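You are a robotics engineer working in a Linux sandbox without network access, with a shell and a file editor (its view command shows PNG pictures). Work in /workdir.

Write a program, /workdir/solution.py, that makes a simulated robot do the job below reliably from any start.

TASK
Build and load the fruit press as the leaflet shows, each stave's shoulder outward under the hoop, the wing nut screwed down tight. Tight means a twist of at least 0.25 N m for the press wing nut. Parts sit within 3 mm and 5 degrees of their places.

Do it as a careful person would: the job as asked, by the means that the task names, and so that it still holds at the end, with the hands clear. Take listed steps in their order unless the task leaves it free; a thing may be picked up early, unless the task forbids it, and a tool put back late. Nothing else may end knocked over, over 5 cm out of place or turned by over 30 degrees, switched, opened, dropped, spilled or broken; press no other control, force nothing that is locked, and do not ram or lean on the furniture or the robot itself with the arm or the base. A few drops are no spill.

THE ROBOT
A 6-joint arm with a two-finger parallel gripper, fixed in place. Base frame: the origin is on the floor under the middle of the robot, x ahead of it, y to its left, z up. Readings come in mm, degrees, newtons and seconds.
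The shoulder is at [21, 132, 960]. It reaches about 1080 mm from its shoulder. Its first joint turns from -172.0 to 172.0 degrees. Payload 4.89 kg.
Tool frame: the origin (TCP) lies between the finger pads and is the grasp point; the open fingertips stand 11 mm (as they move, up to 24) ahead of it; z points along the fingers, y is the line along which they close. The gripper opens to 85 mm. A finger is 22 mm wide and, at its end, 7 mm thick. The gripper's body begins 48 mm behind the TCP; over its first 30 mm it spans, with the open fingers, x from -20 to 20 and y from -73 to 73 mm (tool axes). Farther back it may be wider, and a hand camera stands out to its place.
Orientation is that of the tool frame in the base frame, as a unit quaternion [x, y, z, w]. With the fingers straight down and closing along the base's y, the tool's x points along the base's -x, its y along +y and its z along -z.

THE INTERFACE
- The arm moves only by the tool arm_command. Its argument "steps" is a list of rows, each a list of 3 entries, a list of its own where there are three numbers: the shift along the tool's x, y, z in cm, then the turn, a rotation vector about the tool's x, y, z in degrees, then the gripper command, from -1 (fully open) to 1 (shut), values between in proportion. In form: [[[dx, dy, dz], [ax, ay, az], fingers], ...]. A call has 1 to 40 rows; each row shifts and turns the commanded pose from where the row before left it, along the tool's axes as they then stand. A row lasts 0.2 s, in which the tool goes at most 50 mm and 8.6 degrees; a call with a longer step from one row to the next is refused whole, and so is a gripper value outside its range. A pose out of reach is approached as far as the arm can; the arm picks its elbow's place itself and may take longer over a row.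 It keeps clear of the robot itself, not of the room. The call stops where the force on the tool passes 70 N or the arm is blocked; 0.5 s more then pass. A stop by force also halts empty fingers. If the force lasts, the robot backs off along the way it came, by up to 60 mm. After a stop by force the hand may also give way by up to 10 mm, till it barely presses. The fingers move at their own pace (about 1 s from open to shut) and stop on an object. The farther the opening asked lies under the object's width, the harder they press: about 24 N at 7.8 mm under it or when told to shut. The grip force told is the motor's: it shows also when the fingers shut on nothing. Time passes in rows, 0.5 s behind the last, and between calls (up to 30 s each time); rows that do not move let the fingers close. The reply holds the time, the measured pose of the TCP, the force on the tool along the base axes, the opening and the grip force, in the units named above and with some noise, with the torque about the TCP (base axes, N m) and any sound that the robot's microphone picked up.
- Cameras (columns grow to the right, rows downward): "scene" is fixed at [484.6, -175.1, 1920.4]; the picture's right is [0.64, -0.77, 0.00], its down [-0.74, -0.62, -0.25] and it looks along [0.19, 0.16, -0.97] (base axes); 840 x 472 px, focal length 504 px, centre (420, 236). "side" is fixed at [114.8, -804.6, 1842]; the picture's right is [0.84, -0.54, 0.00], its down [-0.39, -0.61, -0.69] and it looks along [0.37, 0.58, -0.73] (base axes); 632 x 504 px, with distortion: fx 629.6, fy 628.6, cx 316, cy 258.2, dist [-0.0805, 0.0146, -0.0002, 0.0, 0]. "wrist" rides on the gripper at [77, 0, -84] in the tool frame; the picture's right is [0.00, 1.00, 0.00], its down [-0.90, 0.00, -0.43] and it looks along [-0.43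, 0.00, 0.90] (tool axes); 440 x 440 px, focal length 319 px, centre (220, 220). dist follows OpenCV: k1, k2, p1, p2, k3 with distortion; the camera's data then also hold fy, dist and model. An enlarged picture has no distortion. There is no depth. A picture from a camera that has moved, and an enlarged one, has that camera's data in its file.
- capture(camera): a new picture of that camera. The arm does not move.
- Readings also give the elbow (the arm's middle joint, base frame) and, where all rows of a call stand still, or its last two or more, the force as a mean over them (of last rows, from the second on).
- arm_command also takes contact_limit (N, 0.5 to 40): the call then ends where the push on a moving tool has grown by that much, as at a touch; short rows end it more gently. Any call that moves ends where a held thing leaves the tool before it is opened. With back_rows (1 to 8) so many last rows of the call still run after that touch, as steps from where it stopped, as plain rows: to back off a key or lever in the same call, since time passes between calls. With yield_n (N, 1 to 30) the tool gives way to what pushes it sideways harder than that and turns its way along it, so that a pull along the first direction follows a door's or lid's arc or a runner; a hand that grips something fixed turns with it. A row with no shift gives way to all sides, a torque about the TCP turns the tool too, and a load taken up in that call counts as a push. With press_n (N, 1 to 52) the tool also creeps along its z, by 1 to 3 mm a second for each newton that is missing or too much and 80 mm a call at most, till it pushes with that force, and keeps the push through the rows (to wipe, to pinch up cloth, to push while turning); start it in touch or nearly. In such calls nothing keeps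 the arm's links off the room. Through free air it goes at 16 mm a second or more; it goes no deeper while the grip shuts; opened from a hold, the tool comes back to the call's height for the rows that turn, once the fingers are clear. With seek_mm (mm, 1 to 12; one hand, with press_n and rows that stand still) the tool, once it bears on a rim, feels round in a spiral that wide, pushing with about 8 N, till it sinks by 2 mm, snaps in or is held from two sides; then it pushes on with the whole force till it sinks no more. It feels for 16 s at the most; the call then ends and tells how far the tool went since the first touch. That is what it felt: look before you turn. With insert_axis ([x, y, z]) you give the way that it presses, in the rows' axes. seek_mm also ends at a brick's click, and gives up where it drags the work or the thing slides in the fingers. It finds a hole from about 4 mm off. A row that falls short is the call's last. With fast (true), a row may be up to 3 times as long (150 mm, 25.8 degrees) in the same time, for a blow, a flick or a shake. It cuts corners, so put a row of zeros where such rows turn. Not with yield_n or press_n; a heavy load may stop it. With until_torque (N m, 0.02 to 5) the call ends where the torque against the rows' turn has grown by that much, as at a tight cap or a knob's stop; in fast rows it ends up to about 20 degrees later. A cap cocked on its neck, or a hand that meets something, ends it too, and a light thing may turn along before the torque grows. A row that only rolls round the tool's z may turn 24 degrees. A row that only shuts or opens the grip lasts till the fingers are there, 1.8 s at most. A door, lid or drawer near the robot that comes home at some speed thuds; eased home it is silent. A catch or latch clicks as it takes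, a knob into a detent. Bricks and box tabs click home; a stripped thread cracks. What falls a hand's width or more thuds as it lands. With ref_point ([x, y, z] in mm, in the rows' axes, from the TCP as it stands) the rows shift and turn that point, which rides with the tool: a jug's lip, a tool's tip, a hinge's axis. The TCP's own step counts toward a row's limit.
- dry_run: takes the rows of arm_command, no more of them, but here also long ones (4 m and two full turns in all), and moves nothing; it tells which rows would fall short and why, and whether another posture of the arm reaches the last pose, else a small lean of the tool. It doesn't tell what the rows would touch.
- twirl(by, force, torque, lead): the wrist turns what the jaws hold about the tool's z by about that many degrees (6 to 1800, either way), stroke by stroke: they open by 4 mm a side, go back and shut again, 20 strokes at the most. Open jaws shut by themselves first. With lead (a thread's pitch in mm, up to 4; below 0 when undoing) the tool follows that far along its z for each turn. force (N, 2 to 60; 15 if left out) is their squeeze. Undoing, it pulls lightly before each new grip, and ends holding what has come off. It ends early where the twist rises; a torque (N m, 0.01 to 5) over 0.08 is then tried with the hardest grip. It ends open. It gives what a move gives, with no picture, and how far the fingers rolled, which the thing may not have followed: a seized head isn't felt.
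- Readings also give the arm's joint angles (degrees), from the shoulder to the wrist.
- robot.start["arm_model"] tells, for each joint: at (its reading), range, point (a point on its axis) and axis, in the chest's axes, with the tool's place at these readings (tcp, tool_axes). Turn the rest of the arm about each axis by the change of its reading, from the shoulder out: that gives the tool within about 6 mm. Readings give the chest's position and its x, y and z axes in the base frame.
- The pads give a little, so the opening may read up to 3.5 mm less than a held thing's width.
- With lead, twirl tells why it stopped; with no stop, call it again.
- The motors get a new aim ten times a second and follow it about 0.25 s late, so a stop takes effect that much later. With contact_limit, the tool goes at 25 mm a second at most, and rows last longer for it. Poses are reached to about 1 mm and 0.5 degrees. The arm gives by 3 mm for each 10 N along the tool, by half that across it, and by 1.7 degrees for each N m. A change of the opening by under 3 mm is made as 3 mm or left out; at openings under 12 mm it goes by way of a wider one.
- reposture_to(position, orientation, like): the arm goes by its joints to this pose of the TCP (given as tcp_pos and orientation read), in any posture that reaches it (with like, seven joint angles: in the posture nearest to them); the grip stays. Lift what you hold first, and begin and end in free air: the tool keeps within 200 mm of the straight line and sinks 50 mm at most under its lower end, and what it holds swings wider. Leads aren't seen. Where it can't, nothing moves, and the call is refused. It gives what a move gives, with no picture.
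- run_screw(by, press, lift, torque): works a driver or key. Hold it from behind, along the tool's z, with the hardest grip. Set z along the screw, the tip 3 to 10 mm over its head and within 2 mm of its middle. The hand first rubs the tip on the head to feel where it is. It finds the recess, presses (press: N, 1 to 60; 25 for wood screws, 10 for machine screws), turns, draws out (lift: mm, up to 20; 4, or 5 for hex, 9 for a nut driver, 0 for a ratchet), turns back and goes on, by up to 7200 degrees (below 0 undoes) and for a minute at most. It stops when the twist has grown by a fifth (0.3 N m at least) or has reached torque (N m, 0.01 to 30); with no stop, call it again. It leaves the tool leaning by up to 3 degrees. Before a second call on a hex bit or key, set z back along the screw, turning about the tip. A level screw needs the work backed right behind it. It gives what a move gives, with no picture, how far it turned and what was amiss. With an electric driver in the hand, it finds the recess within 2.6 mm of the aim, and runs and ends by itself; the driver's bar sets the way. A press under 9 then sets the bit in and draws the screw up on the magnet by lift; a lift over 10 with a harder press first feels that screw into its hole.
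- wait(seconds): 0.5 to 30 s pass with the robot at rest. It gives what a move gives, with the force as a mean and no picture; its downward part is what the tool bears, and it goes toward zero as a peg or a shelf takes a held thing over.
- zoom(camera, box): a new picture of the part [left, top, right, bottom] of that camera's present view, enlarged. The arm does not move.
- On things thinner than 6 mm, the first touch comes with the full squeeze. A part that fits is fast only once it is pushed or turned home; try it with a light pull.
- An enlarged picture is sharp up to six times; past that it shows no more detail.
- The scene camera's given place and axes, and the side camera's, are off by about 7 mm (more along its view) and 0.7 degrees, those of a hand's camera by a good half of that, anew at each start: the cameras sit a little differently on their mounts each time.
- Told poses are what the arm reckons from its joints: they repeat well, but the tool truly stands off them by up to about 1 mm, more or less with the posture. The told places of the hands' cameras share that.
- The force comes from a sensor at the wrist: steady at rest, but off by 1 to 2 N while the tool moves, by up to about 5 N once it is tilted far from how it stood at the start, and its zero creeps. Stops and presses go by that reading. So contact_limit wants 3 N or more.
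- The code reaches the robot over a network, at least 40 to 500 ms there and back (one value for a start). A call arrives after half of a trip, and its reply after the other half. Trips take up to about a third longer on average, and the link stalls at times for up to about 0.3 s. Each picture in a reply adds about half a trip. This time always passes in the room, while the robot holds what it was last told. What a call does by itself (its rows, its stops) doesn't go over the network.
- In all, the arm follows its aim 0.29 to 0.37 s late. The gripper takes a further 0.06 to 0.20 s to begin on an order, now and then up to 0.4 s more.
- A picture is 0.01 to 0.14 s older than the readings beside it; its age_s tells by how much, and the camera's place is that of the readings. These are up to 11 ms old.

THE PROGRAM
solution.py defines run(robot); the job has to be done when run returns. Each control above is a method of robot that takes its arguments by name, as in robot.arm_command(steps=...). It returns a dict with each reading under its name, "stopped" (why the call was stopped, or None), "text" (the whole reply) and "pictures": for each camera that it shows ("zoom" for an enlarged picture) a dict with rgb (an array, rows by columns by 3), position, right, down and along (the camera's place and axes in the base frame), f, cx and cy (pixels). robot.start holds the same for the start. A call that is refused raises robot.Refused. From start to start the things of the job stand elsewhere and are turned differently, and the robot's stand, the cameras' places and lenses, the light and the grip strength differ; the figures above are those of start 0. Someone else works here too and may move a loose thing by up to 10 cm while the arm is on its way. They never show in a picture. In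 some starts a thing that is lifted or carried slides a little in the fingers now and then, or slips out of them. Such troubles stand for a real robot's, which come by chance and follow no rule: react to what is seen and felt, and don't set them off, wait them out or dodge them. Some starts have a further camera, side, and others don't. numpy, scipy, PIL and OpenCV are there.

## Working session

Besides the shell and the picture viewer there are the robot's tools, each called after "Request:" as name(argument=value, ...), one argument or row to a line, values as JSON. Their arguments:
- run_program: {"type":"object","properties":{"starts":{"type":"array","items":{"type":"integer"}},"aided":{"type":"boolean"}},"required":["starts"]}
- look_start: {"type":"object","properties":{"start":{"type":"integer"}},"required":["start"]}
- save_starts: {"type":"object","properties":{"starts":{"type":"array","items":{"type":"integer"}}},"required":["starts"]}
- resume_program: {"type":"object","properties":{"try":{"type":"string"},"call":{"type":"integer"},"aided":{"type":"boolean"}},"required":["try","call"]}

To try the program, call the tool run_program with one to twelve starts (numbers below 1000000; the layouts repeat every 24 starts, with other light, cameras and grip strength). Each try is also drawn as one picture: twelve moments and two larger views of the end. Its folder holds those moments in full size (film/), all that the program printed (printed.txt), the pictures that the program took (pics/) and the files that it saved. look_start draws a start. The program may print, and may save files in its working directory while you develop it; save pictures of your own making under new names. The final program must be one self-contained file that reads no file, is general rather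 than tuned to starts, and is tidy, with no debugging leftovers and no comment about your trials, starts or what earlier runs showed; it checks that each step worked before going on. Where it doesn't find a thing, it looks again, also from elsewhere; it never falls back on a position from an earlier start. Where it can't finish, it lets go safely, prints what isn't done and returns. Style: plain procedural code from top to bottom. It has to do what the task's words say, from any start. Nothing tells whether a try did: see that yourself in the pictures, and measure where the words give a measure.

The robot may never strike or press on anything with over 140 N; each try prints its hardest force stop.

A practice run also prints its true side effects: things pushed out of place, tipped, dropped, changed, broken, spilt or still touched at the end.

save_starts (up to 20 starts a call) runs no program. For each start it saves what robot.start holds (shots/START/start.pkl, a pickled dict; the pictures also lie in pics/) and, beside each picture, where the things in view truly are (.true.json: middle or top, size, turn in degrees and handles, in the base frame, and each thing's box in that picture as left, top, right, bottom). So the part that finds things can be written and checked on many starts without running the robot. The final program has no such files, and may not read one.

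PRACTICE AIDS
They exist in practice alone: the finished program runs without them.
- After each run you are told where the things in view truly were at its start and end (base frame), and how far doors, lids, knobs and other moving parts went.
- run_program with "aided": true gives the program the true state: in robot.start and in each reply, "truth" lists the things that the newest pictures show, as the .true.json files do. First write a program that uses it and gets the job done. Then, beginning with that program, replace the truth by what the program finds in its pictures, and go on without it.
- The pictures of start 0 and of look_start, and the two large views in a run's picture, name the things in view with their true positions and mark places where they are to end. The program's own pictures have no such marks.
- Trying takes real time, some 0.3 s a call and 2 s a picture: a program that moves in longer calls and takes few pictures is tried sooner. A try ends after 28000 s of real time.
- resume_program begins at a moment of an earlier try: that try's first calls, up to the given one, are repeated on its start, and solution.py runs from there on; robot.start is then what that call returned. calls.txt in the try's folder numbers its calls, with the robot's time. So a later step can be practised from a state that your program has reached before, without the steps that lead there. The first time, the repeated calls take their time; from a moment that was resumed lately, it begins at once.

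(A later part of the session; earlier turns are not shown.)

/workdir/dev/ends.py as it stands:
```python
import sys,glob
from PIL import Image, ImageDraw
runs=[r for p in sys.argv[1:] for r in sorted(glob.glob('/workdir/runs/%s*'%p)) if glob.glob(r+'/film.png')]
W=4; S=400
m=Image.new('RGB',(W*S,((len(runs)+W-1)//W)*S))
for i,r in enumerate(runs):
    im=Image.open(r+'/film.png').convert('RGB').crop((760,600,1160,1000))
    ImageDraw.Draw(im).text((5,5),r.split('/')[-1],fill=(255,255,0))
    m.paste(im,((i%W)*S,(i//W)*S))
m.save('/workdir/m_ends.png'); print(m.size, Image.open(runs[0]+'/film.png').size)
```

```bash
cd /workdir; cmp solution.py dev/final_087.py && echo "solution = final_087"; python dev/ends.py 087 088; for r in runs/087_* runs/088_*; do echo "== $r"; cmp -s $r/solution.py solution.py || echo DIFFERS; python dev/tl.py $(basename $r) 2>&1 | cut -c1-1400; done; cat dev/tl.py; cat dev/pm.py
```

```text
solution = final_087
(1600, 1200) (1280, 1000)
== runs/087_start216
2C C C Z Z Z Z Z Z Z Z C C C C C C C C C C C C C C C 3C(57) 2Z 5Z(66) Z C C C 3C(78) 2Z 5Z(87) Z C C C 6C(102) C C 3C(110) 3Z(114) 5Z(120) Z C C C 3C(132) 2Z 5C(141) C C 3C(149) 3Z(153) 5Z(159) Z C C C 3C(171) 5C(177) C C Z Z Z Z C C C 3C(199) 2Z 5C(208) C C 3C(216) 2Z 5C(225) C C 3C(233) 2Z 5C(242) C C 3C(250) 2Z 5C(259) C C 3C(267) 2Z 5C(276) C C 3C(284) 2Z 5C(293) C C 3C(301) 5C(307) C C Z Z Z Z 2C C C C C C C 3C(338) 3Z(342) 5C(348) C C 3C(356) 2Z 5C(365) C C C C C C 3C(381) 2Z 5C(390) C C 3C(398) 3Z(402) 5C(408) C C 3C(416) 2Z 5C(425) C C 3C(433) 3Z(437) 6Z(444) Z Z Z C C C 3C(460) 2Z 6Z(470) Z C C C 3C(482) 2Z 5Z(491) Z C C C 3C(503) 2Z 5Z(512) Z C C C 3C(524) 2Z 5Z(533) Z C C C 3C(545) 3Z(549) 5Z(555) Z C C C 3C(567) 7C(575) C C C C C 3C(589) 2Z
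== runs/087_start219
2C C C Z Z Z Z Z Z Z Z C C C C C C C C C C C C C C C 3C(57) 2Z 5Z(66) Z C C C 3C(78) 3Z(82) 5Z(88) Z C C C 3C(100) 2Z 5Z(109) Z C C C 3C(121) 2Z 5C(130) C C 3C(138) 3Z(142) 5Z(148) Z C C C 3C(160) 2Z 5C(169) C C 3C(177) 2Z 5C(186) C C 3C(194) 2Z 5C(203) C C 3C(211) 2Z 5C(220) C C 3C(228) 2Z 5C(237) C C 3C(245) 2Z 5C(254) C C 3C(262) 2Z 5C(271) C C 3C(279) 3Z(283) 5C(289) C C 3C(297) 2Z 5C(306) C C 3C(314) 3Z(318) 5Z(324) Z Z Z C C C 3C(340) 3Z(344) 6Z(351) Z C C C 3C(363) 2Z 5Z(372) Z C C C 3C(384) 2Z 5Z(393) Z C C C 3C(405) 2Z 5Z(414) Z C C C 3C(426) 3Z(430) 5Z(436) Z C C C 3C(448) 2Z
== runs/087_start225
2C C C Z Z Z Z Z Z Z Z C C C C C C C C C C C C C C C 3C(57) 2Z 5Z(66) Z C C C 3C(78) 2Z 5Z(87) Z C C C 3C(99) 3Z(103) 5Z(109) Z C C C 3C(121) 3Z(125) 5Z(131) Z C C C 3C(143) 2Z 5C(152) C C 3C(160) 2Z 5C(169) C C 3C(177) 2Z 5C(186) C C 3C(194) 2Z 5C(203) C C 3C(211) 2Z 5C(220) C C 3C(228) 2Z 5C(237) C C 3C(245) 2Z 5C(254) C C 3C(262) 2Z 5C(271) C C 3C(279) 3Z(283) 5C(289) C C 3C(297) 3Z(301) 6Z(308) Z Z Z C C C 3C(324) 2Z 6Z(334) Z C C C 3C(346) 2Z 5Z(355) Z C C C 3C(367) 2Z 5Z(376) Z C C C 3C(388) 2Z 5Z(397) Z C C C 3C(409) 3Z(413) 5Z(419) Z C C C 3C(431) 2Z
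== runs/087_start227
2C C C Z Z Z Z Z Z Z Z C C C C C C C C C C C C C C C 3C(57) 2Z 5Z(66) Z C C C 3C(78) 2Z 5Z(87) Z C C C 3C(99) 2Z 5Z(108) Z C C C 3C(120) 5C(126) C C C C C 3C(140) 2Z 5Z(149) Z C C C 3C(161) 5C(167) C C Z Z Z Z C C C 3C(189) 5C(195) C C Z Z Z Z C C C 3C(217) 2Z 5C(226) C C 3C(234) 2Z 5C(243) C C 3C(251) 2Z 5C(260) C C C C C C 3C(276) 2Z 5C(285) C C 3C(293) 2Z 5C(302) C C 3C(310) 2Z 5C(319) C C 3C(327) 2Z 5C(336) C C 3C(344) 2Z 5C(353) C C 3C(361) 2Z 5C(370) C C C C 3C(382) 5C(388) C C C C C C 2C 3C(407) 2Z 5C(416) C C 3C(424) 2Z 5Z(433) Z Z Z C C C 3C(449) 2Z 6Z(459) Z C C C 3C(471) 2Z 5Z(480) Z C C C 3C(492) 2Z 5Z(501) Z C C C 3C(513) 3Z(517) 5Z(523) Z C C C 3C(535) 3Z(539) 5Z(545) Z C C C 3C(557) 2Z
== runs/087_start231
2C C C Z Z Z Z Z Z Z Z C C C C C C C C C C C C C C C 3C(57) 2Z 5Z(66) Z C C C 3C(78) 2Z 5Z(87) Z C C C C C C C 3C(107) 2Z 5C(116) C C 3C(124) 3Z(128) 5Z(134) Z C C C 3C(146) 2Z 5C(155) C C 3C(163) 3Z(167) 5Z(173) Z C C C 3C(185) 2Z 5C(194) C C 3C(202) 2Z 5C(211) C C 3C(219) 2Z 5C(228) C C 3C(236) 2Z 5C(245) C C 3C(253) 2Z 5C(262) C C 3C(270) 2Z 5C(279) C C 3C(287) 2Z 5C(296) C C 3C(304) 3Z(308) 5C(314) C C 3C(322) 2Z 5C(331) C C 3C(339) 3Z(343) 5Z(349) Z Z Z C C C 3C(365) 2Z 6Z(375) Z Z Z Z Z C C C 3C(395) 2Z 5Z(404) Z C C C 3C(416) 2Z 5Z(425) Z Z Z Z Z 2Z Z Z Z C 3C(450) 2Z 5C(459) C C 3C(467) 2Z 5Z(476) Z C C C 3C(488) 5C(494) C C C C C 3C(508) 2Z 5Z(517) Z C C C 3C(529) 3Z(533) 5Z(539) Z C C C 3C(551) 3Z(555)
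== runs/087_start234
2C C C Z Z Z Z Z Z Z Z C C C C C C C C C C C C C C C C C 3C(61) 3Z(65) 5Z(71) Z C C C 3C(83) 3Z(87) 5C(93) C C 3C(101) 2Z 5Z(110) Z C C C 3C(122) 2Z 5Z(131) Z C C C 3C(143) 2Z 5Z(152) Z C C C 3C(164) 2Z 5C(173) C C 3C(181) 2Z 5C(190) C C 3C(198) 2Z 3Z(205) 5C(211) C C 3C(219) 2Z 5C(228) C C 3C(236) 2Z 5C(245) C C 3C(253) 2Z 5C(262) C C 3C(270) 2Z 3Z(277) 3Z(281) 3Z(285) 5C(291) C C 3C(299) 2Z 5C(308) C C C C 3C(320) 2Z 5C(329) C C 3C(337) 2Z 5C(346) C C 3C(354) 2Z 6Z(364) Z Z Z C C C 6C(383) C C C C 3C(395) 2Z 6Z(405) Z C C C 3C(417) 2Z 5Z(426) Z C C C 3C(438) 2Z 5Z(447) Z C C C 3C(459) 2Z 5Z(468) Z Z Z Z Z 2C 3C(485) 6Z(492) Z C C C 3C(504) 2Z 5Z(513) Z C C C 3C(525) 2Z
== runs/088_start220
2C C C Z Z Z Z Z Z Z Z C C C C C C C C C C C C C C C 3C(57) 2Z 5Z(66) Z C C C 3C(78) 3Z(82) 5Z(88) Z C C C 3C(100) 2Z 5Z(109) Z C C C 3C(121) 2Z 5Z(130) Z C C C 3C(142) 2Z 5C(151) C C 3C(159) 2Z 5C(168) C C 3C(176) 2Z 5C(185) C C 3C(193) 2Z 5C(202) C C 3C(210) 2Z 5C(219) C C 3C(227) 2Z 5C(236) C C 3C(244) 2Z 5C(253) C C 3C(261) 3Z(265) 5C(271) C C 3C(279) 2Z 5C(288) C C 3C(296) 3Z(300) 5Z(306) Z Z Z C C C 3C(322) 2Z 6Z(332) Z C C C C C 3C(348) 2Z 5Z(357) Z C C C C C 3C(373) 2Z 5Z(382) Z C C C 3C(394) 3Z(398) 5Z(404) Z C C C 3C(416) 2Z 5Z(425) Z C C C 3C(437) 2Z
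== runs/088_start221
2C C C Z Z Z Z Z Z Z Z C C C C C C C C C C C C C C C 3C(57) 2Z 5Z(66) Z C C C 3C(78) 3Z(82) 5Z(88) Z Z Z Z Z C 3C(104) 6Z(111) Z Z Z Z Z C 3C(127) 6Z(134) Z C C C 3C(146) 2Z 5Z(155) Z C C C 3C(167) 4Z(172) 5Z(178) Z C C C 3C(190) 2Z 5C(199) C C 3C(207) 2Z 5C(216) C C 3C(224) 2Z 5C(233) C C 3C(241) 2Z 5C(250) C C 3C(258) 2Z 5C(267) C C 3C(275) 2Z 5C(284) C C 3C(292) 2Z 5C(301) C C 3C(309) 2Z 5C(318) C C 3C(326) 2Z 5C(335) C C 3C(343) 3Z(347) 5Z(353) Z Z Z C C C 3C(369) 2Z 6Z(379) Z C C C 3C(391) 2Z 5Z(400) Z C C C 3C(412) 2Z 5Z(421) Z C C C 3C(433) 2Z 5Z(442) Z 2C C C C C 3C(459) 3Z(463) 5Z(469) Z C C C 3C(481) 2Z
== runs/088_start222
2C C C Z Z Z Z Z Z Z Z C C C C C C C C C C C C C C C 6C(60) C C 3C(68) 2Z 5Z(77) Z C C C 3C(89) 2Z 5Z(98) Z C C C 3C(110) 2Z 5Z(119) Z C C C 3C(131) 2Z 5Z(140) Z C C C 3C(152) 2Z 5C(161) C C 3C(169) 2Z 5C(178) C C 3C(186) 2Z 5C(195) C C 3C(203) 2Z 5C(212) C C 3C(220) 2Z 5C(229) C C 3C(237) 3Z(241) 5C(247) C C 3C(255) 2Z 5C(264) C C 3C(272) 2Z 5C(281) C C 3C(289) 2Z 5C(298) C C 3C(306) 2Z 5C(315) C C 3C(323) 3Z(327) 5Z(333) Z Z Z C C C 3C(349) 2Z 6Z(359) Z C C C 3C(371) 2Z 5Z(380) Z C C C C C 3C(396) 2Z 5Z(405) Z C C C 3C(417) 2Z 5Z(426) Z C C C 3C(438) 3Z(442) 5Z(448) Z C C C 3C(460) 2Z
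== runs/088_start223
2C C C Z Z Z Z Z Z Z Z C C C C C C C C C C C C C C C 3C(57) 3Z(61) 5Z(67) Z C C C 3C(79) 2Z 5Z(88) Z C C C 3C(100) 2Z 5Z(109) Z C C C 3C(121) 3Z(125) 5Z(131) Z C C C 3C(143) 2Z 5C(152) C C 3C(160) 2Z 5C(169) C C 3C(177) 2Z 5C(186) C C 3C(194) 3Z(198) 5C(204) C C 3C(212) 2Z 5C(221) C C 3C(229) 2Z 5C(238) C C 3C(246) 3Z(250) 5C(256) C C 3C(264) 2Z 5C(273) C C 3C(281) 2Z 5C(290) C C 3C(298) 2Z 5C(307) C C 3C(315) 3Z(319) 5Z(325) Z Z Z C C C 3C(341) 2Z 6Z(351) Z C C C 3C(363) 2Z 5Z(372) Z C C C 3C(384) 2Z 5Z(393) Z C C C 3C(405) 3Z(409) 5Z(415) Z C C C 3C(427) 3Z(431) 5Z(437) Z C C C 3C(449) 2Z
== runs/088_start226
2C C C Z Z Z Z Z Z Z Z C C C C C C C C C C C C C C C 3C(57) 3Z(61) 5Z(67) Z C C C 3C(79) 2Z 5Z(88) Z Z Z Z Z C 3C(104) 6Z(111) Z C C C 3C(123) 2Z 5Z(132) Z C C C 3C(144) 3Z(148) 5Z(154) Z C C C 3C(166) 2Z 5C(175) C C 3C(183) 2Z 5C(192) C C 3C(200) 2Z 5C(209) C C 3C(217) 2Z 5C(226) C C 3C(234) 2Z 5C(243) C C 3C(251) 3Z(255) 3Z(259) 3Z(263) 3Z(267) 5C(273) C C C C 3C(285) 2Z 5C(294) C C 3C(302) 3Z(306) 5C(312) C C C C 3C(324) 2Z 5C(333) C C 3C(341) 2Z 5C(350) C C 3C(358) 2Z 5C(367) C C 3C(375) 5C(381) C C Z Z Z Z C C C 3C(403) 2Z 5Z(412) Z Z Z C C C 3C(428) 2Z 6Z(438) Z C C C C C 3C(454) 2Z 5Z(463) Z C C C 3C(475) 2Z 5Z(484) Z C C C 3C(496) 3Z(500) 5Z(506) Z C C C 3C(518) 2Z 5Z(527) Z C C C 3C(539) 2Z
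== runs/088_start228
2C C C Z Z Z Z Z Z Z Z C C C C C C C C C C C C C C C 3C(57) 3Z(61) 5Z(67) Z C C C 3C(79) 2Z 5Z(88) Z C C C 3C(100) 2Z 5Z(109) Z C C C 3C(121) 3Z(125) 5Z(131) Z C C C 3C(143) 2Z 5C(152) C C 3C(160) 2Z 5C(169) C C 3C(177) 2Z 5C(186) C C 3C(194) 2Z 5C(203) C C 3C(211) 2Z 5C(220) C C 3C(228) 2Z 5C(237) C C 3C(245) 3Z(249) 5C(255) C C 3C(263) 3Z(267) 5C(273) C C 3C(281) 3Z(285) 5C(291) C C 3C(299) 3Z(303) 5Z(309) Z Z Z C C C 3C(325) 2Z 6Z(335) Z C C C 3C(347) 2Z 5Z(356) Z C C C 3C(368) 2Z 5Z(377) Z C C C 3C(389) 2Z 5Z(398) Z C C C 3C(410) 3Z(414) 5Z(420) Z C C C 3C(432) 2Z
# timeline of a run without a log: groups of pictures
import sys,glob,json,os,numpy as np
d='/workdir/runs/'+sys.argv[1]
C=[l.split() for l in open(d+'/calls.txt')]
out=[];k=0
for c in C:
    if c[3]=='arm_command': k+=1
    else: out.append((str(k) if k>1 else '')+(c[3][0].upper())+('(%s)'%c[0] if k>2 else '')); k=0
print(' '.join(out))
# montage of a run's pictures by call number
import sys,glob,cv2,json,numpy as np,os
d='/workdir/runs/'+sys.argv[1]; ims=[]
C=[l.split() for l in open(d+'/calls.txt')]
P=[int(c[0]) for c in C if c[3] in('capture','zoom')]
F=[f for f in sorted(glob.glob(d+'/pics/*.png'),key=lambda f:int(os.path.basename(f).split('_')[0])) if not os.path.basename(f).startswith('000')]
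print(len(P),len(F))
W=int(os.environ.get('W',8)); S=int(os.environ.get('S',240))
for a in sys.argv[2:]:
    lo,_,hi=a.partition('-'); lo=int(lo); hi=int(hi or lo)
    for n,f in zip(P,F):
        if lo<=n<=hi:
            im=cv2.resize(cv2.imread(f),(S,S)); p=json.load(open(f[:-3]+'json'))['position']
            cv2.putText(im,'%d %d,%d,%d'%(n,*p),(3,16),0,.55,(0,0,255),2); ims.append(im)
while len(ims)%W: ims.append(np.zeros((S,S,3),np.uint8))
cv2.imwrite('/workdir/m1.png',np.vstack([np.hstack(ims[i:i+W]) for i in range(0,len(ims),W)]))
```

View /workdir/m_ends.png

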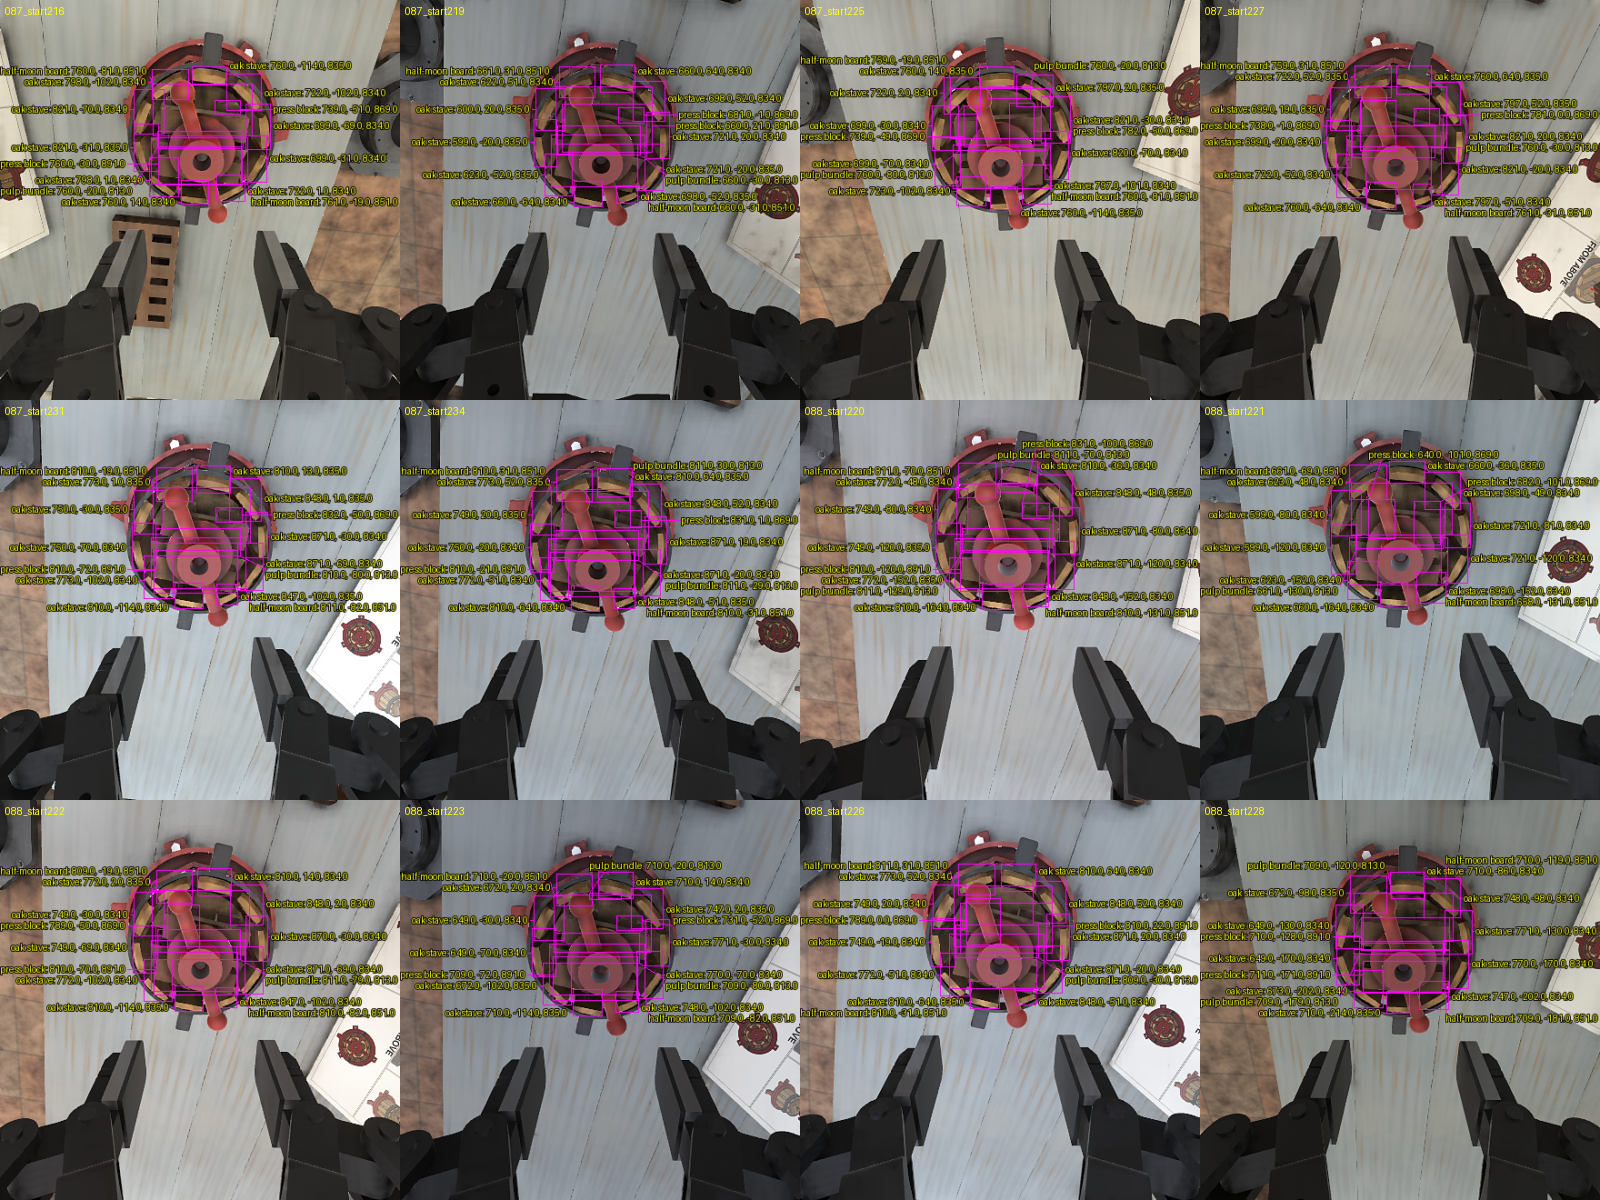

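```bash
cd /workdir; export S=200 W=8; python dev/pm.py 087_start216 169-199 299-338 563-589; cp m1.png m_216.png; python dev/pm.py 087_start227 116-140 159-217 378-407; cp m1.png m_227.png; python dev/pm.py 087_start231 425-508; cp m1.png m_231.png; python dev/pm.py 088_start226 249-285 371-403; cp m1.png m_226.png
```

```text
200 200
194 194
188 188
183 183
```

View /workdir/m_216.png

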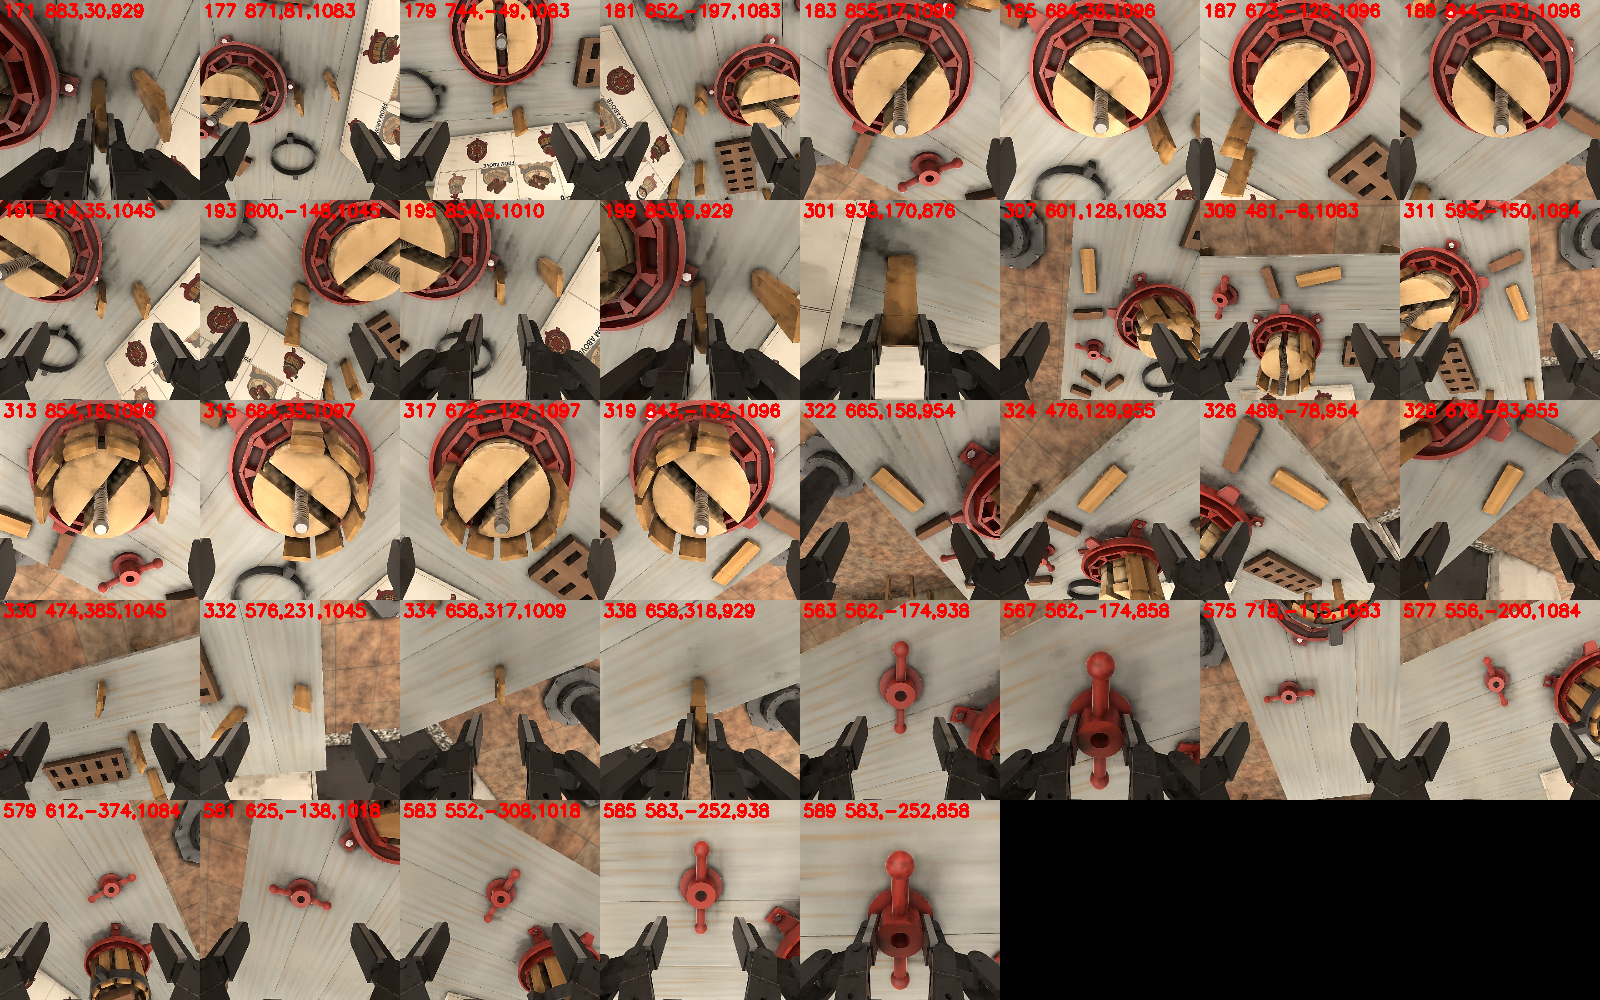

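View /workdir/m_227.png

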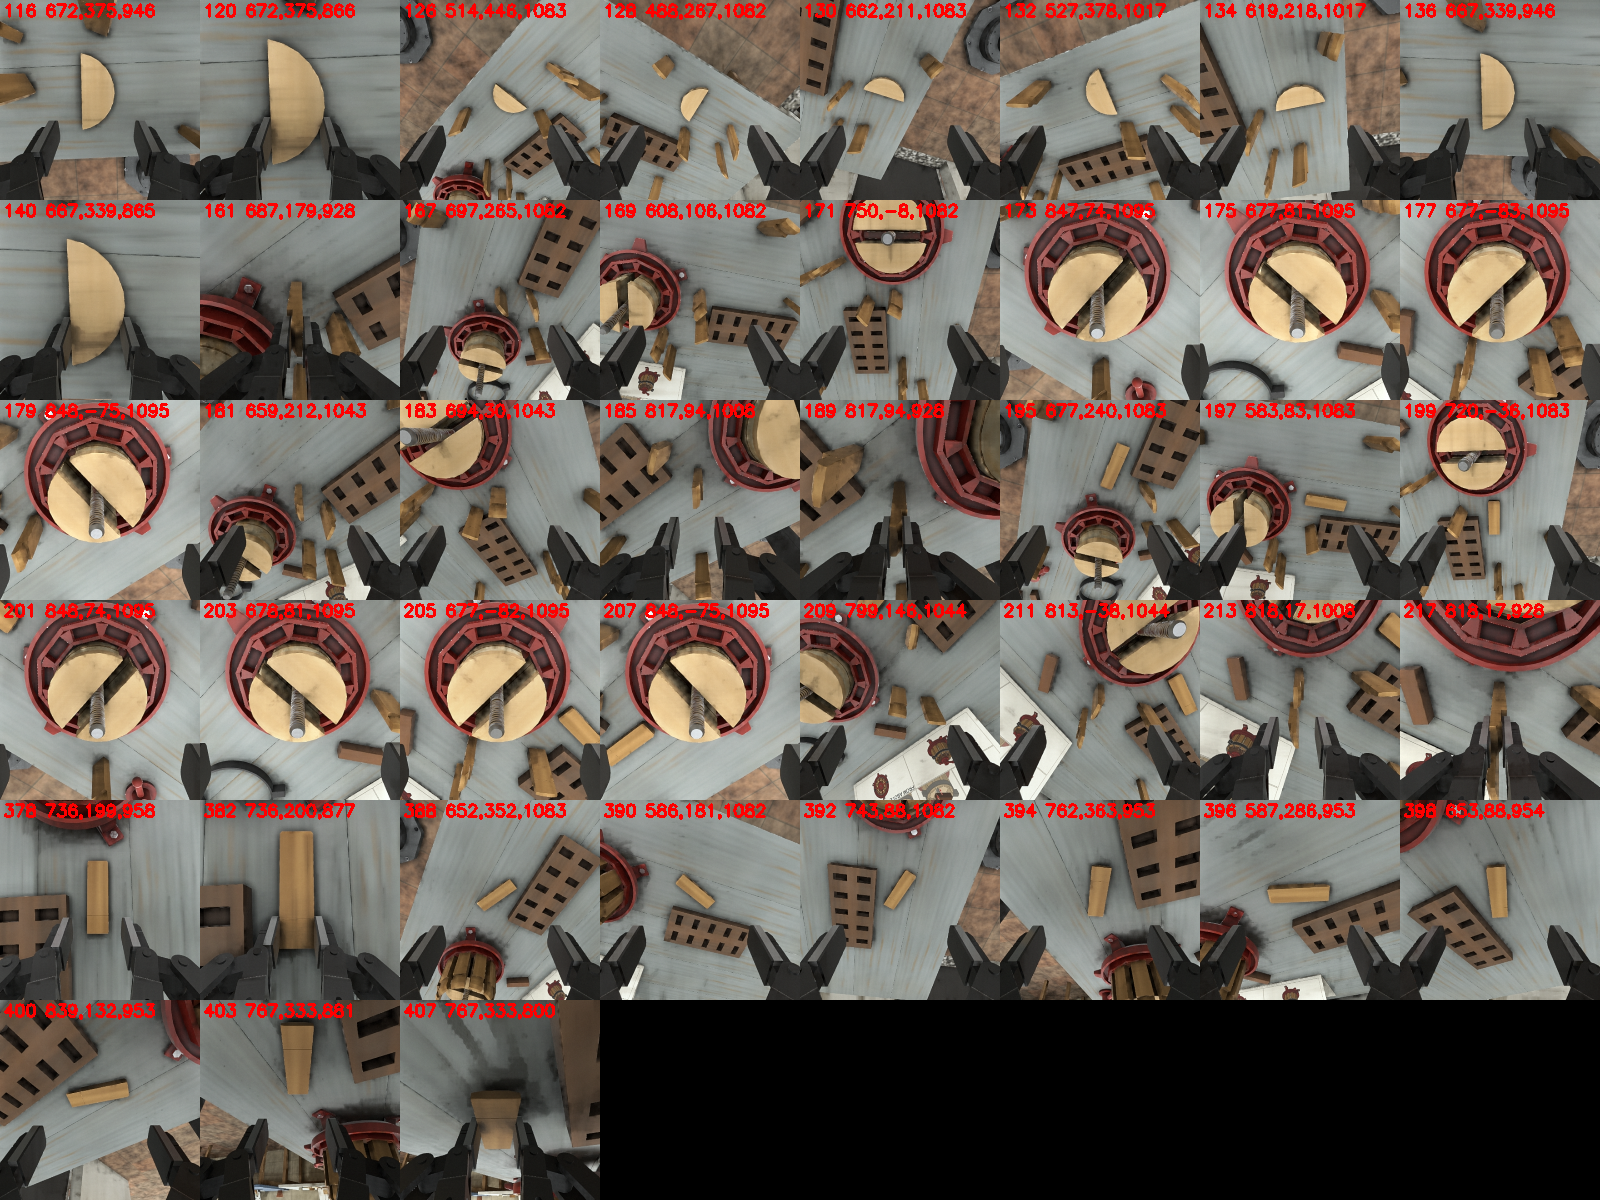

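View /workdir/m_231.png

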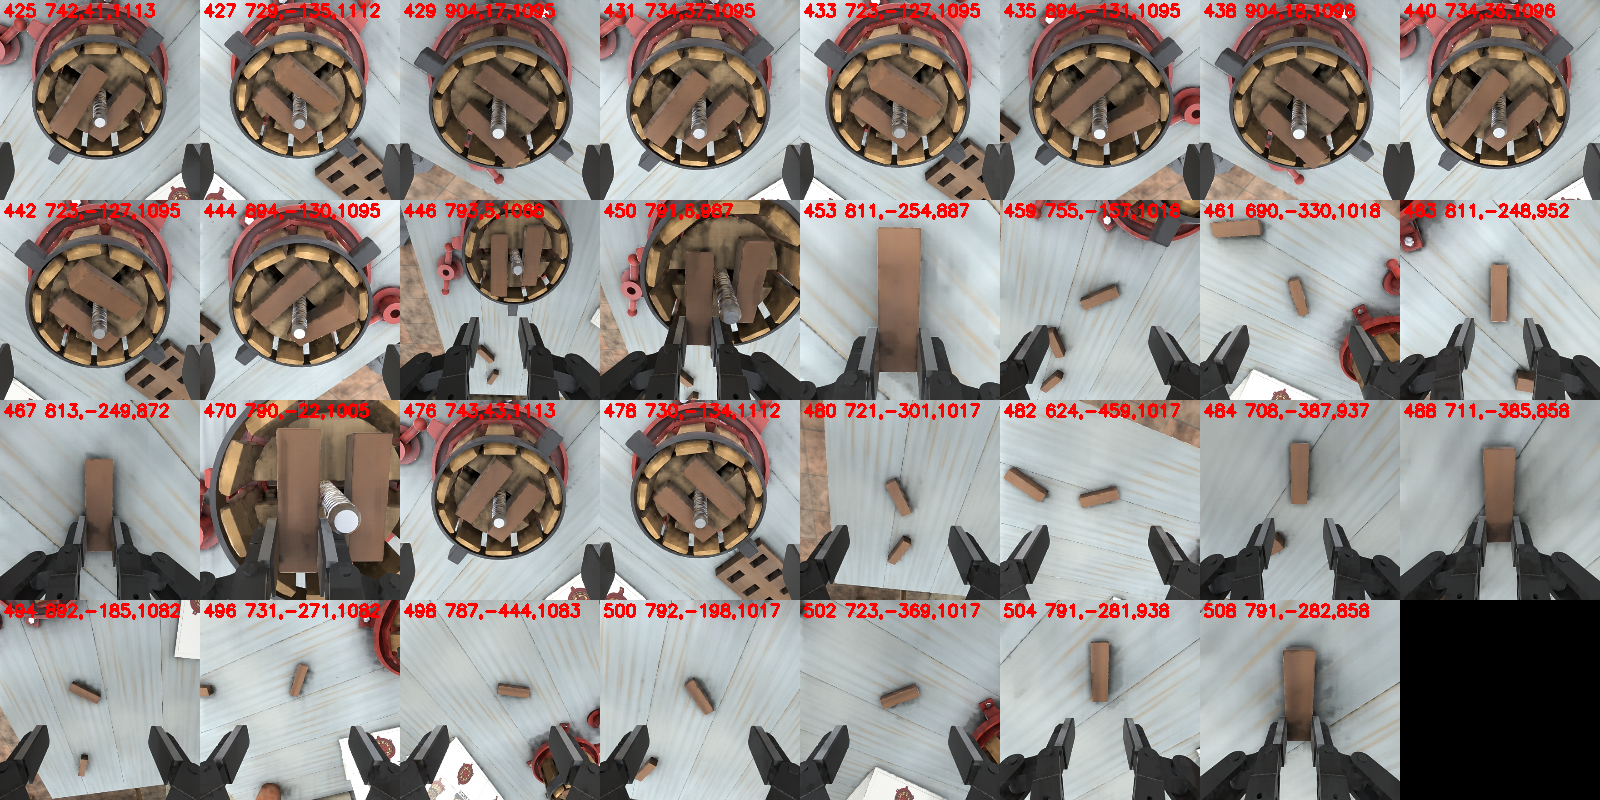

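View /workdir/m_226.png

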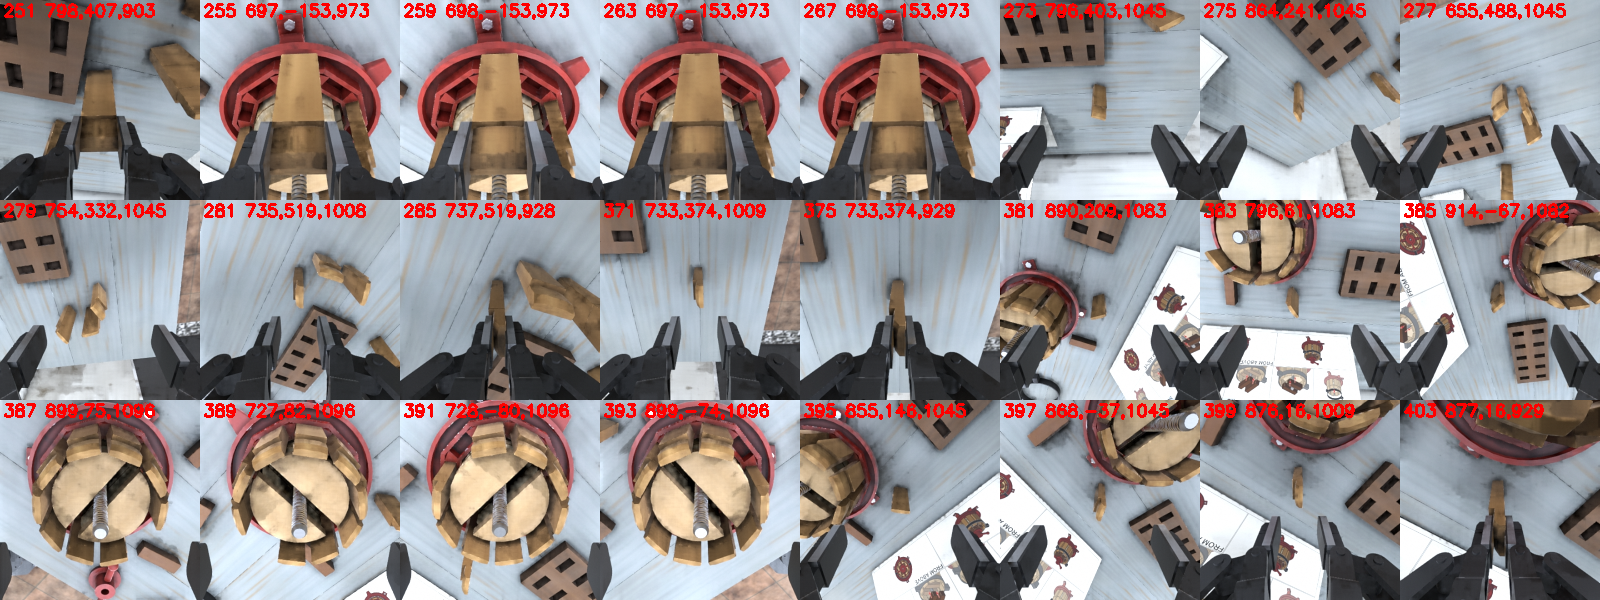

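Request:
run_program(
  starts=[217,218,224,229,230,232],
)

```text
start 217: the program ran to its end; ended at 1866 s after 702 calls; force stops 0; side effects: none; picture: runs/089_start217/film.png
truly, at the start (base frame, mm): oak stave middle [817.0, -10.0, 792.0], turned -136.0 degrees; oak stave middle [923.0, 59.0, 792.0], turned -95.0 degrees; oak stave middle [979.0, 330.0, 792.0], turned 150.0 degrees; oak stave middle [659.0, 287.0, 792.0], turned 94.0 degrees; oak stave middle [968.0, 219.0, 792.0], turned -82.0 degrees; oak stave middle [727.0, 392.0, 792.0], turned 19.0 degrees; oak stave middle [685.0, 3.0, 792.0], turned 37.0 degrees; oak stave middle [671.0, 111.0, 792.0], turned 40.0 degrees; oak stave middle [758.0, 70.0, 792.0], turned 7.0 degrees; oak stave middle [840.0, -212.0, 792.0], turned -49.0 degrees; pulp bundle middle [613.0, -2.0, 771.0], turned 156.0 degrees; half-moon board middle [651.0, 225.0, 747.0], turned 71.0 degrees; pulp bundle middle [628.0, -168.0, 771.0], turned 175.0 degrees; half-moon board middle [645.0, 379.0, 747.0], turned 160.0 degrees; press block middle [921.0, -200.0, 751.0], turned 161.0 degrees; press block middle [671.0, -639.0, 751.0], turned -99.0 degrees
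truly, at the end (base frame, mm): oak stave middle [760.0, -36.0, 834.0], turned 90.0 degrees; oak stave middle [722.0, -152.0, 834.0], turned -126.0 degrees; oak stave middle [699.0, -120.0, 835.0], turned -162.0 degrees; oak stave middle [699.0, -81.0, 834.0], turned 162.0 degrees; oak stave middle [722.0, -49.0, 834.0], turned 126.0 degrees; oak stave middle [760.0, -164.0, 834.0], turned -90.0 degrees; oak stave middle [798.0, -49.0, 834.0], turned 54.0 degrees; oak stave middle [797.0, -152.0, 834.0], turned -54.0 degrees; oak stave middle [821.0, -120.0, 834.0], turned -18.0 degrees; oak stave middle [821.0, -80.0, 835.0], turned 18.0 degrees; pulp bundle middle [761.0, -70.0, 813.0], turned 89.0 degrees; half-moon board middle [760.0, -70.0, 851.0], turned 90.0 degrees; pulp bundle middle [759.0, -130.0, 813.0], turned -91.0 degrees; half-moon board middle [759.0, -132.0, 851.0], turned -90.0 degrees; press block middle [760.0, -79.0, 891.0], turned 180.0 degrees; press block middle [759.0, -122.0, 891.0], turned 0.0 degrees
The press is built and loaded, and its nut is tight.

start 218: the program ran to its end; ended at 1410 s after 529 calls; force stops 0; side effects: none; picture: runs/089_start218/film.png
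truly, at the start (base frame, mm): oak stave middle [695.0, 253.0, 792.0], turned -61.0 degrees; oak stave middle [646.0, 65.0, 792.0], turned -177.0 degrees; oak stave middle [940.0, 337.0, 792.0], turned -91.0 degrees; oak stave middle [877.0, 52.0, 792.0], turned -171.0 degrees; oak stave middle [805.0, 442.0, 792.0], turned -174.0 degrees; oak stave middle [628.0, 252.0, 792.0], turned -71.0 degrees; oak stave middle [941.0, 289.0, 792.0], turned 137.0 degrees; oak stave middle [906.0, -63.0, 792.0], turned 171.0 degrees; oak stave middle [845.0, 127.0, 792.0], turned 162.0 degrees; oak stave middle [864.0, 420.0, 792.0], turned -105.0 degrees; pulp bundle middle [593.0, 2.0, 771.0], turned -98.0 degrees; half-moon board middle [629.0, 349.0, 747.0], turned -93.0 degrees; pulp bundle middle [665.0, 183.0, 771.0], turned 93.0 degrees; half-moon board middle [649.0, 500.0, 747.0], turned 153.0 degrees; press block middle [774.0, -178.0, 751.0], turned 145.0 degrees; press block middle [580.0, -398.0, 751.0], turned 59.0 degrees
truly, at the end (base frame, mm): oak stave middle [760.0, -64.0, 834.0], turned -90.0 degrees; oak stave middle [821.0, 20.0, 834.0], turned 18.0 degrees; oak stave middle [699.0, 19.0, 835.0], turned 162.0 degrees; oak stave middle [797.0, 52.0, 835.0], turned 54.0 degrees; oak stave middle [760.0, 64.0, 835.0], turned 90.0 degrees; oak stave middle [723.0, -52.0, 834.0], turned -126.0 degrees; oak stave middle [699.0, -19.0, 834.0], turned -162.0 degrees; oak stave middle [797.0, -52.0, 834.0], turned -54.0 degrees; oak stave middle [821.0, -19.0, 835.0], turned -18.0 degrees; oak stave middle [723.0, 52.0, 835.0], turned 126.0 degrees; pulp bundle middle [760.0, -30.0, 813.0], turned -90.0 degrees; half-moon board middle [760.0, -31.0,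 851.0], turned -91.0 degrees; pulp bundle middle [760.0, 30.0, 813.0], turned 90.0 degrees; half-moon board middle [759.0, 31.0, 851.0], turned 91.0 degrees; press block middle [782.0, 0.0, 869.0], turned 90.0 degrees; press block middle [760.0, 21.0, 891.0], turned 180.0 degrees
The press is built and loaded, and its nut is tight.

start 224: the program ran to its end; ended at 1510 s after 564 calls; force stops 0; side effects: none; picture: runs/089_start224/film.png
truly, at the start (base frame, mm): oak stave middle [606.0, 322.0, 792.0], turned 74.0 degrees; oak stave middle [591.0, 142.0, 792.0], turned 156.0 degrees; oak stave middle [838.0, 28.0, 792.0], turned 179.0 degrees; oak stave middle [609.0, 59.0, 792.0], turned -22.0 degrees; oak stave middle [951.0, -82.0, 792.0], turned 116.0 degrees; oak stave middle [1013.0, 248.0, 792.0], turned 17.0 degrees; oak stave middle [608.0, 259.0, 792.0], turned 78.0 degrees; oak stave middle [739.0, 37.0, 792.0], turned -12.0 degrees; oak stave middle [861.0, 368.0, 792.0], turned -151.0 degrees; oak stave middle [777.0, -254.0, 792.0], turned 33.0 degrees; pulp bundle middle [926.0, 17.0, 771.0], turned 173.0 degrees; half-moon board middle [945.0, 184.0, 747.0], turned 3.0 degrees; pulp bundle middle [699.0, 94.0, 771.0], turned -93.0 degrees; half-moon board middle [678.0, 356.0, 747.0], turned 163.0 degrees; press block middle [914.0, -146.0, 751.0], turned 166.0 degrees; press block middle [663.0, -360.0, 751.0], turned -32.0 degrees
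truly, at the end (base frame, mm): oak stave middle [798.0, -152.0, 834.0], turned -54.0 degrees; oak stave middle [699.0, -120.0, 835.0], turned -162.0 degrees; oak stave middle [723.0, -48.0, 834.0], turned 126.0 degrees; oak stave middle [699.0, -81.0, 834.0], turned 162.0 degrees; oak stave middle [821.0, -80.0, 834.0], turned 18.0 degrees; oak stave middle [760.0, -164.0, 834.0], turned -90.0 degrees; oak stave middle [821.0, -119.0, 834.0], turned -18.0 degrees; oak stave middle [760.0, -37.0, 835.0], turned 90.0 degrees; oak stave middle [722.0, -152.0, 834.0], turned -126.0 degrees; oak stave middle [798.0, -48.0, 834.0], turned 54.0 degrees; pulp bundle middle [761.0, -72.0, 813.0], turned 90.0 degrees; half-moon board middle [760.0, -69.0, 851.0], turned 90.0 degrees; pulp bundle middle [759.0, -127.0, 813.0], turned -90.0 degrees; half-moon board middle [761.0, -129.0, 851.0], turned -91.0 degrees; press block middle [761.0, -79.0, 891.0], turned 180.0 degrees; press block middle [739.0, -100.0, 869.0], turned -90.0 degrees
The press is built and loaded, and its nut is tight.

start 229: the program ran to its end; ended at 1471 s after 532 calls; force stops 0; side effects: none; picture: runs/089_start229/film.png
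truly, at the start (base frame, mm): oak stave middle [817.0, 291.0, 792.0], turned 15.0 degrees; oak stave middle [626.0, 423.0, 792.0], turned -109.0 degrees; oak stave middle [827.0, -102.0, 792.0], turned -122.0 degrees; oak stave middle [785.0, -2.0, 792.0], turned 117.0 degrees; oak stave middle [839.0, -14.0, 792.0], turned -173.0 degrees; oak stave middle [821.0, 68.0, 792.0], turned -172.0 degrees; oak stave middle [847.0, 214.0, 792.0], turned 115.0 degrees; oak stave middle [482.0, 296.0, 792.0], turned 8.0 degrees; oak stave middle [693.0, 359.0, 792.0], turned 74.0 degrees; oak stave middle [723.0, 26.0, 792.0], turned 69.0 degrees; pulp bundle middle [474.0, 180.0, 771.0], turned -174.0 degrees; half-moon board middle [590.0, 205.0, 747.0], turned -70.0 degrees; pulp bundle middle [588.0, 43.0, 771.0], turned -140.0 degrees; half-moon board middle [565.0, 314.0, 747.0], turned -80.0 degrees; press block middle [716.0, -261.0, 751.0], turned -90.0 degrees; press block middle [522.0, -445.0, 751.0], turned -98.0 degrees
truly, at the end (base frame, mm): oak stave middle [698.0, -152.0, 834.0], turned -54.0 degrees; oak stave middle [623.0, -152.0, 834.0], turned -126.0 degrees; oak stave middle [720.0, -80.0, 834.0], turned 18.0 degrees; oak stave middle [660.0, -36.0, 835.0], turned 90.0 degrees; oak stave middle [623.0, -48.0, 835.0], turned 126.0 degrees; oak stave middle [599.0, -81.0, 834.0], turned 162.0 degrees; oak stave middle [720.0, -120.0, 834.0], turned -18.0 degrees; oak stave middle [599.0, -120.0, 834.0], turned -162.0 degrees; oak stave middle [660.0, -164.0, 835.0], turned -90.0 degrees; oak stave middle [697.0, -48.0, 834.0], turned 54.0 degrees; pulp bundle middle [660.0, -70.0, 813.0], turned 91.0 degrees; half-moon board middle [661.0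, -131.0, 851.0], turned -90.0 degrees; pulp bundle middle [659.0, -130.0, 813.0], turned -90.0 degrees; half-moon board middle [659.0, -69.0, 851.0], turned 90.0 degrees; press block middle [680.0, -100.0, 869.0], turned -90.0 degrees; press block middle [660.0, -121.0, 891.0], turned 0.0 degrees
The press is built and loaded, and its nut is tight.

start 230: the program ran to its end; ended at 2105 s after 714 calls; force stops 0; side effects: none; picture: runs/089_start230/film.png
truly, at the start (base frame, mm): oak stave middle [655.0, -631.0, 792.0], turned 122.0 degrees; oak stave middle [326.0, -340.0, 792.0], turned 164.0 degrees; oak stave middle [329.0, -477.0, 792.0], turned 167.0 degrees; oak stave middle [148.0, -593.0, 792.0], turned 74.0 degrees; oak stave middle [509.0, -323.0, 792.0], turned -109.0 degrees; oak stave middle [593.0, -567.0, 792.0], turned -48.0 degrees; oak stave middle [514.0, -716.0, 792.0], turned -79.0 degrees; oak stave middle [413.0, -705.0, 792.0], turned 23.0 degrees; oak stave middle [677.0, -485.0, 792.0], turned -15.0 degrees; oak stave middle [374.0, -520.0, 792.0], turned -25.0 degrees; pulp bundle middle [453.0, -658.0, 771.0], turned -139.0 degrees; half-moon board middle [453.0, -355.0, 747.0], turned -126.0 degrees; pulp bundle middle [398.0, -408.0, 771.0], turned 51.0 degrees; half-moon board middle [496.0, -219.0, 747.0], turned -57.0 degrees; press block middle [-83.0, -797.0, 751.0], turned -58.0 degrees; press block middle [-165.0, -920.0, 751.0], turned 48.0 degrees
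truly, at the end (base frame, mm): oak stave middle [233.0, -614.0, 834.0], turned 153.0 degrees; oak stave middle [261.0, -587.0, 835.0], turned 117.0 degrees; oak stave middle [300.0, -580.0, 834.0], turned 81.0 degrees; oak stave middle [335.0, -598.0, 834.0], turned 45.0 degrees; oak stave middle [227.0, -653.0, 834.0], turned -171.0 degrees; oak stave middle [281.0, -707.0, 834.0], turned -99.0 degrees; oak stave middle [319.0, -701.0, 835.0], turned -63.0 degrees; oak stave middle [352.0, -633.0, 835.0], turned 9.0 degrees; oak stave middle [245.0, -689.0, 835.0], turned -135.0 degrees; oak stave middle [347.0, -673.0, 835.0], turned -27.0 degrees; pulp bundle middle [269.0, -665.0, 813.0], turned -135.0 degrees; half-moon board middle [312.0, -622.0, 851.0], turned 45.0 degrees; pulp bundle middle [312.0, -622.0, 813.0], turned 44.0 degrees; half-moon board middle [268.0, -664.0, 851.0], turned -136.0 degrees; press block middle [305.0, -658.0, 869.0], turned 45.0 degrees; press block middle [306.0, -629.0, 891.0], turned 135.0 degrees
The press is built and loaded, and its nut is tight.

start 232: the program ran to its end; ended at 1463 s after 532 calls; force stops 0; side effects: none; picture: runs/089_start232/film.png
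truly, at the start (base frame, mm): oak stave middle [871.0, 213.0, 792.0], turned -116.0 degrees; oak stave middle [884.0, -16.0, 792.0], turned -3.0 degrees; oak stave middle [683.0, 85.0, 792.0], turned -41.0 degrees; oak stave middle [737.0, 58.0, 792.0], turned -163.0 degrees; oak stave middle [873.0, 125.0, 792.0], turned 107.0 degrees; oak stave middle [614.0, 218.0, 792.0], turned 52.0 degrees; oak stave middle [879.0, 355.0, 792.0], turned -55.0 degrees; oak stave middle [579.0, 287.0, 792.0], turned -104.0 degrees; oak stave middle [748.0, -198.0, 792.0], turned -167.0 degrees; oak stave middle [543.0, 395.0, 792.0], turned 52.0 degrees; pulp bundle middle [571.0, -170.0, 771.0], turned 176.0 degrees; half-moon board middle [588.0, 50.0, 747.0], turned 164.0 degrees; pulp bundle middle [671.0, 314.0, 771.0], turned -174.0 degrees; half-moon board middle [628.0, 433.0, 747.0], turned 178.0 degrees; press block middle [862.0, -144.0, 751.0], turned 61.0 degrees; press block middle [659.0, -264.0, 751.0], turned 13.0 degrees
truly, at the end (base frame, mm): oak stave middle [649.0, -30.0, 834.0], turned 162.0 degrees; oak stave middle [771.0, -30.0, 834.0], turned 18.0 degrees; oak stave middle [747.0, 2.0, 834.0], turned 54.0 degrees; oak stave middle [710.0, 14.0, 835.0], turned 91.0 degrees; oak stave middle [771.0, -70.0, 834.0], turned -18.0 degrees; oak stave middle [747.0, -102.0, 834.0], turned -53.0 degrees; oak stave middle [710.0, -114.0, 834.0], turned -90.0 degrees; oak stave middle [650.0, -70.0, 834.0], turned -162.0 degrees; oak stave middle [672.0, 2.0, 834.0], turned 126.0 degrees; oak stave middle [673.0, -102.0, 834.0], turned -125.0 degrees; pulp bundle middle [710.0, -80.0, 813.0], turned -91.0 degrees; half-moon board middle [710.0, -81.0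, 851.0], turned -89.0 degrees; pulp bundle middle [710.0, -20.0, 813.0], turned 90.0 degrees; half-moon board middle [709.0, -19.0, 851.0], turned 91.0 degrees; press block middle [730.0, -49.0, 869.0], turned 91.0 degrees; press block middle [689.0, -49.0, 869.0], turned 91.0 degrees
The press is built and loaded, and its nut is tight.
```

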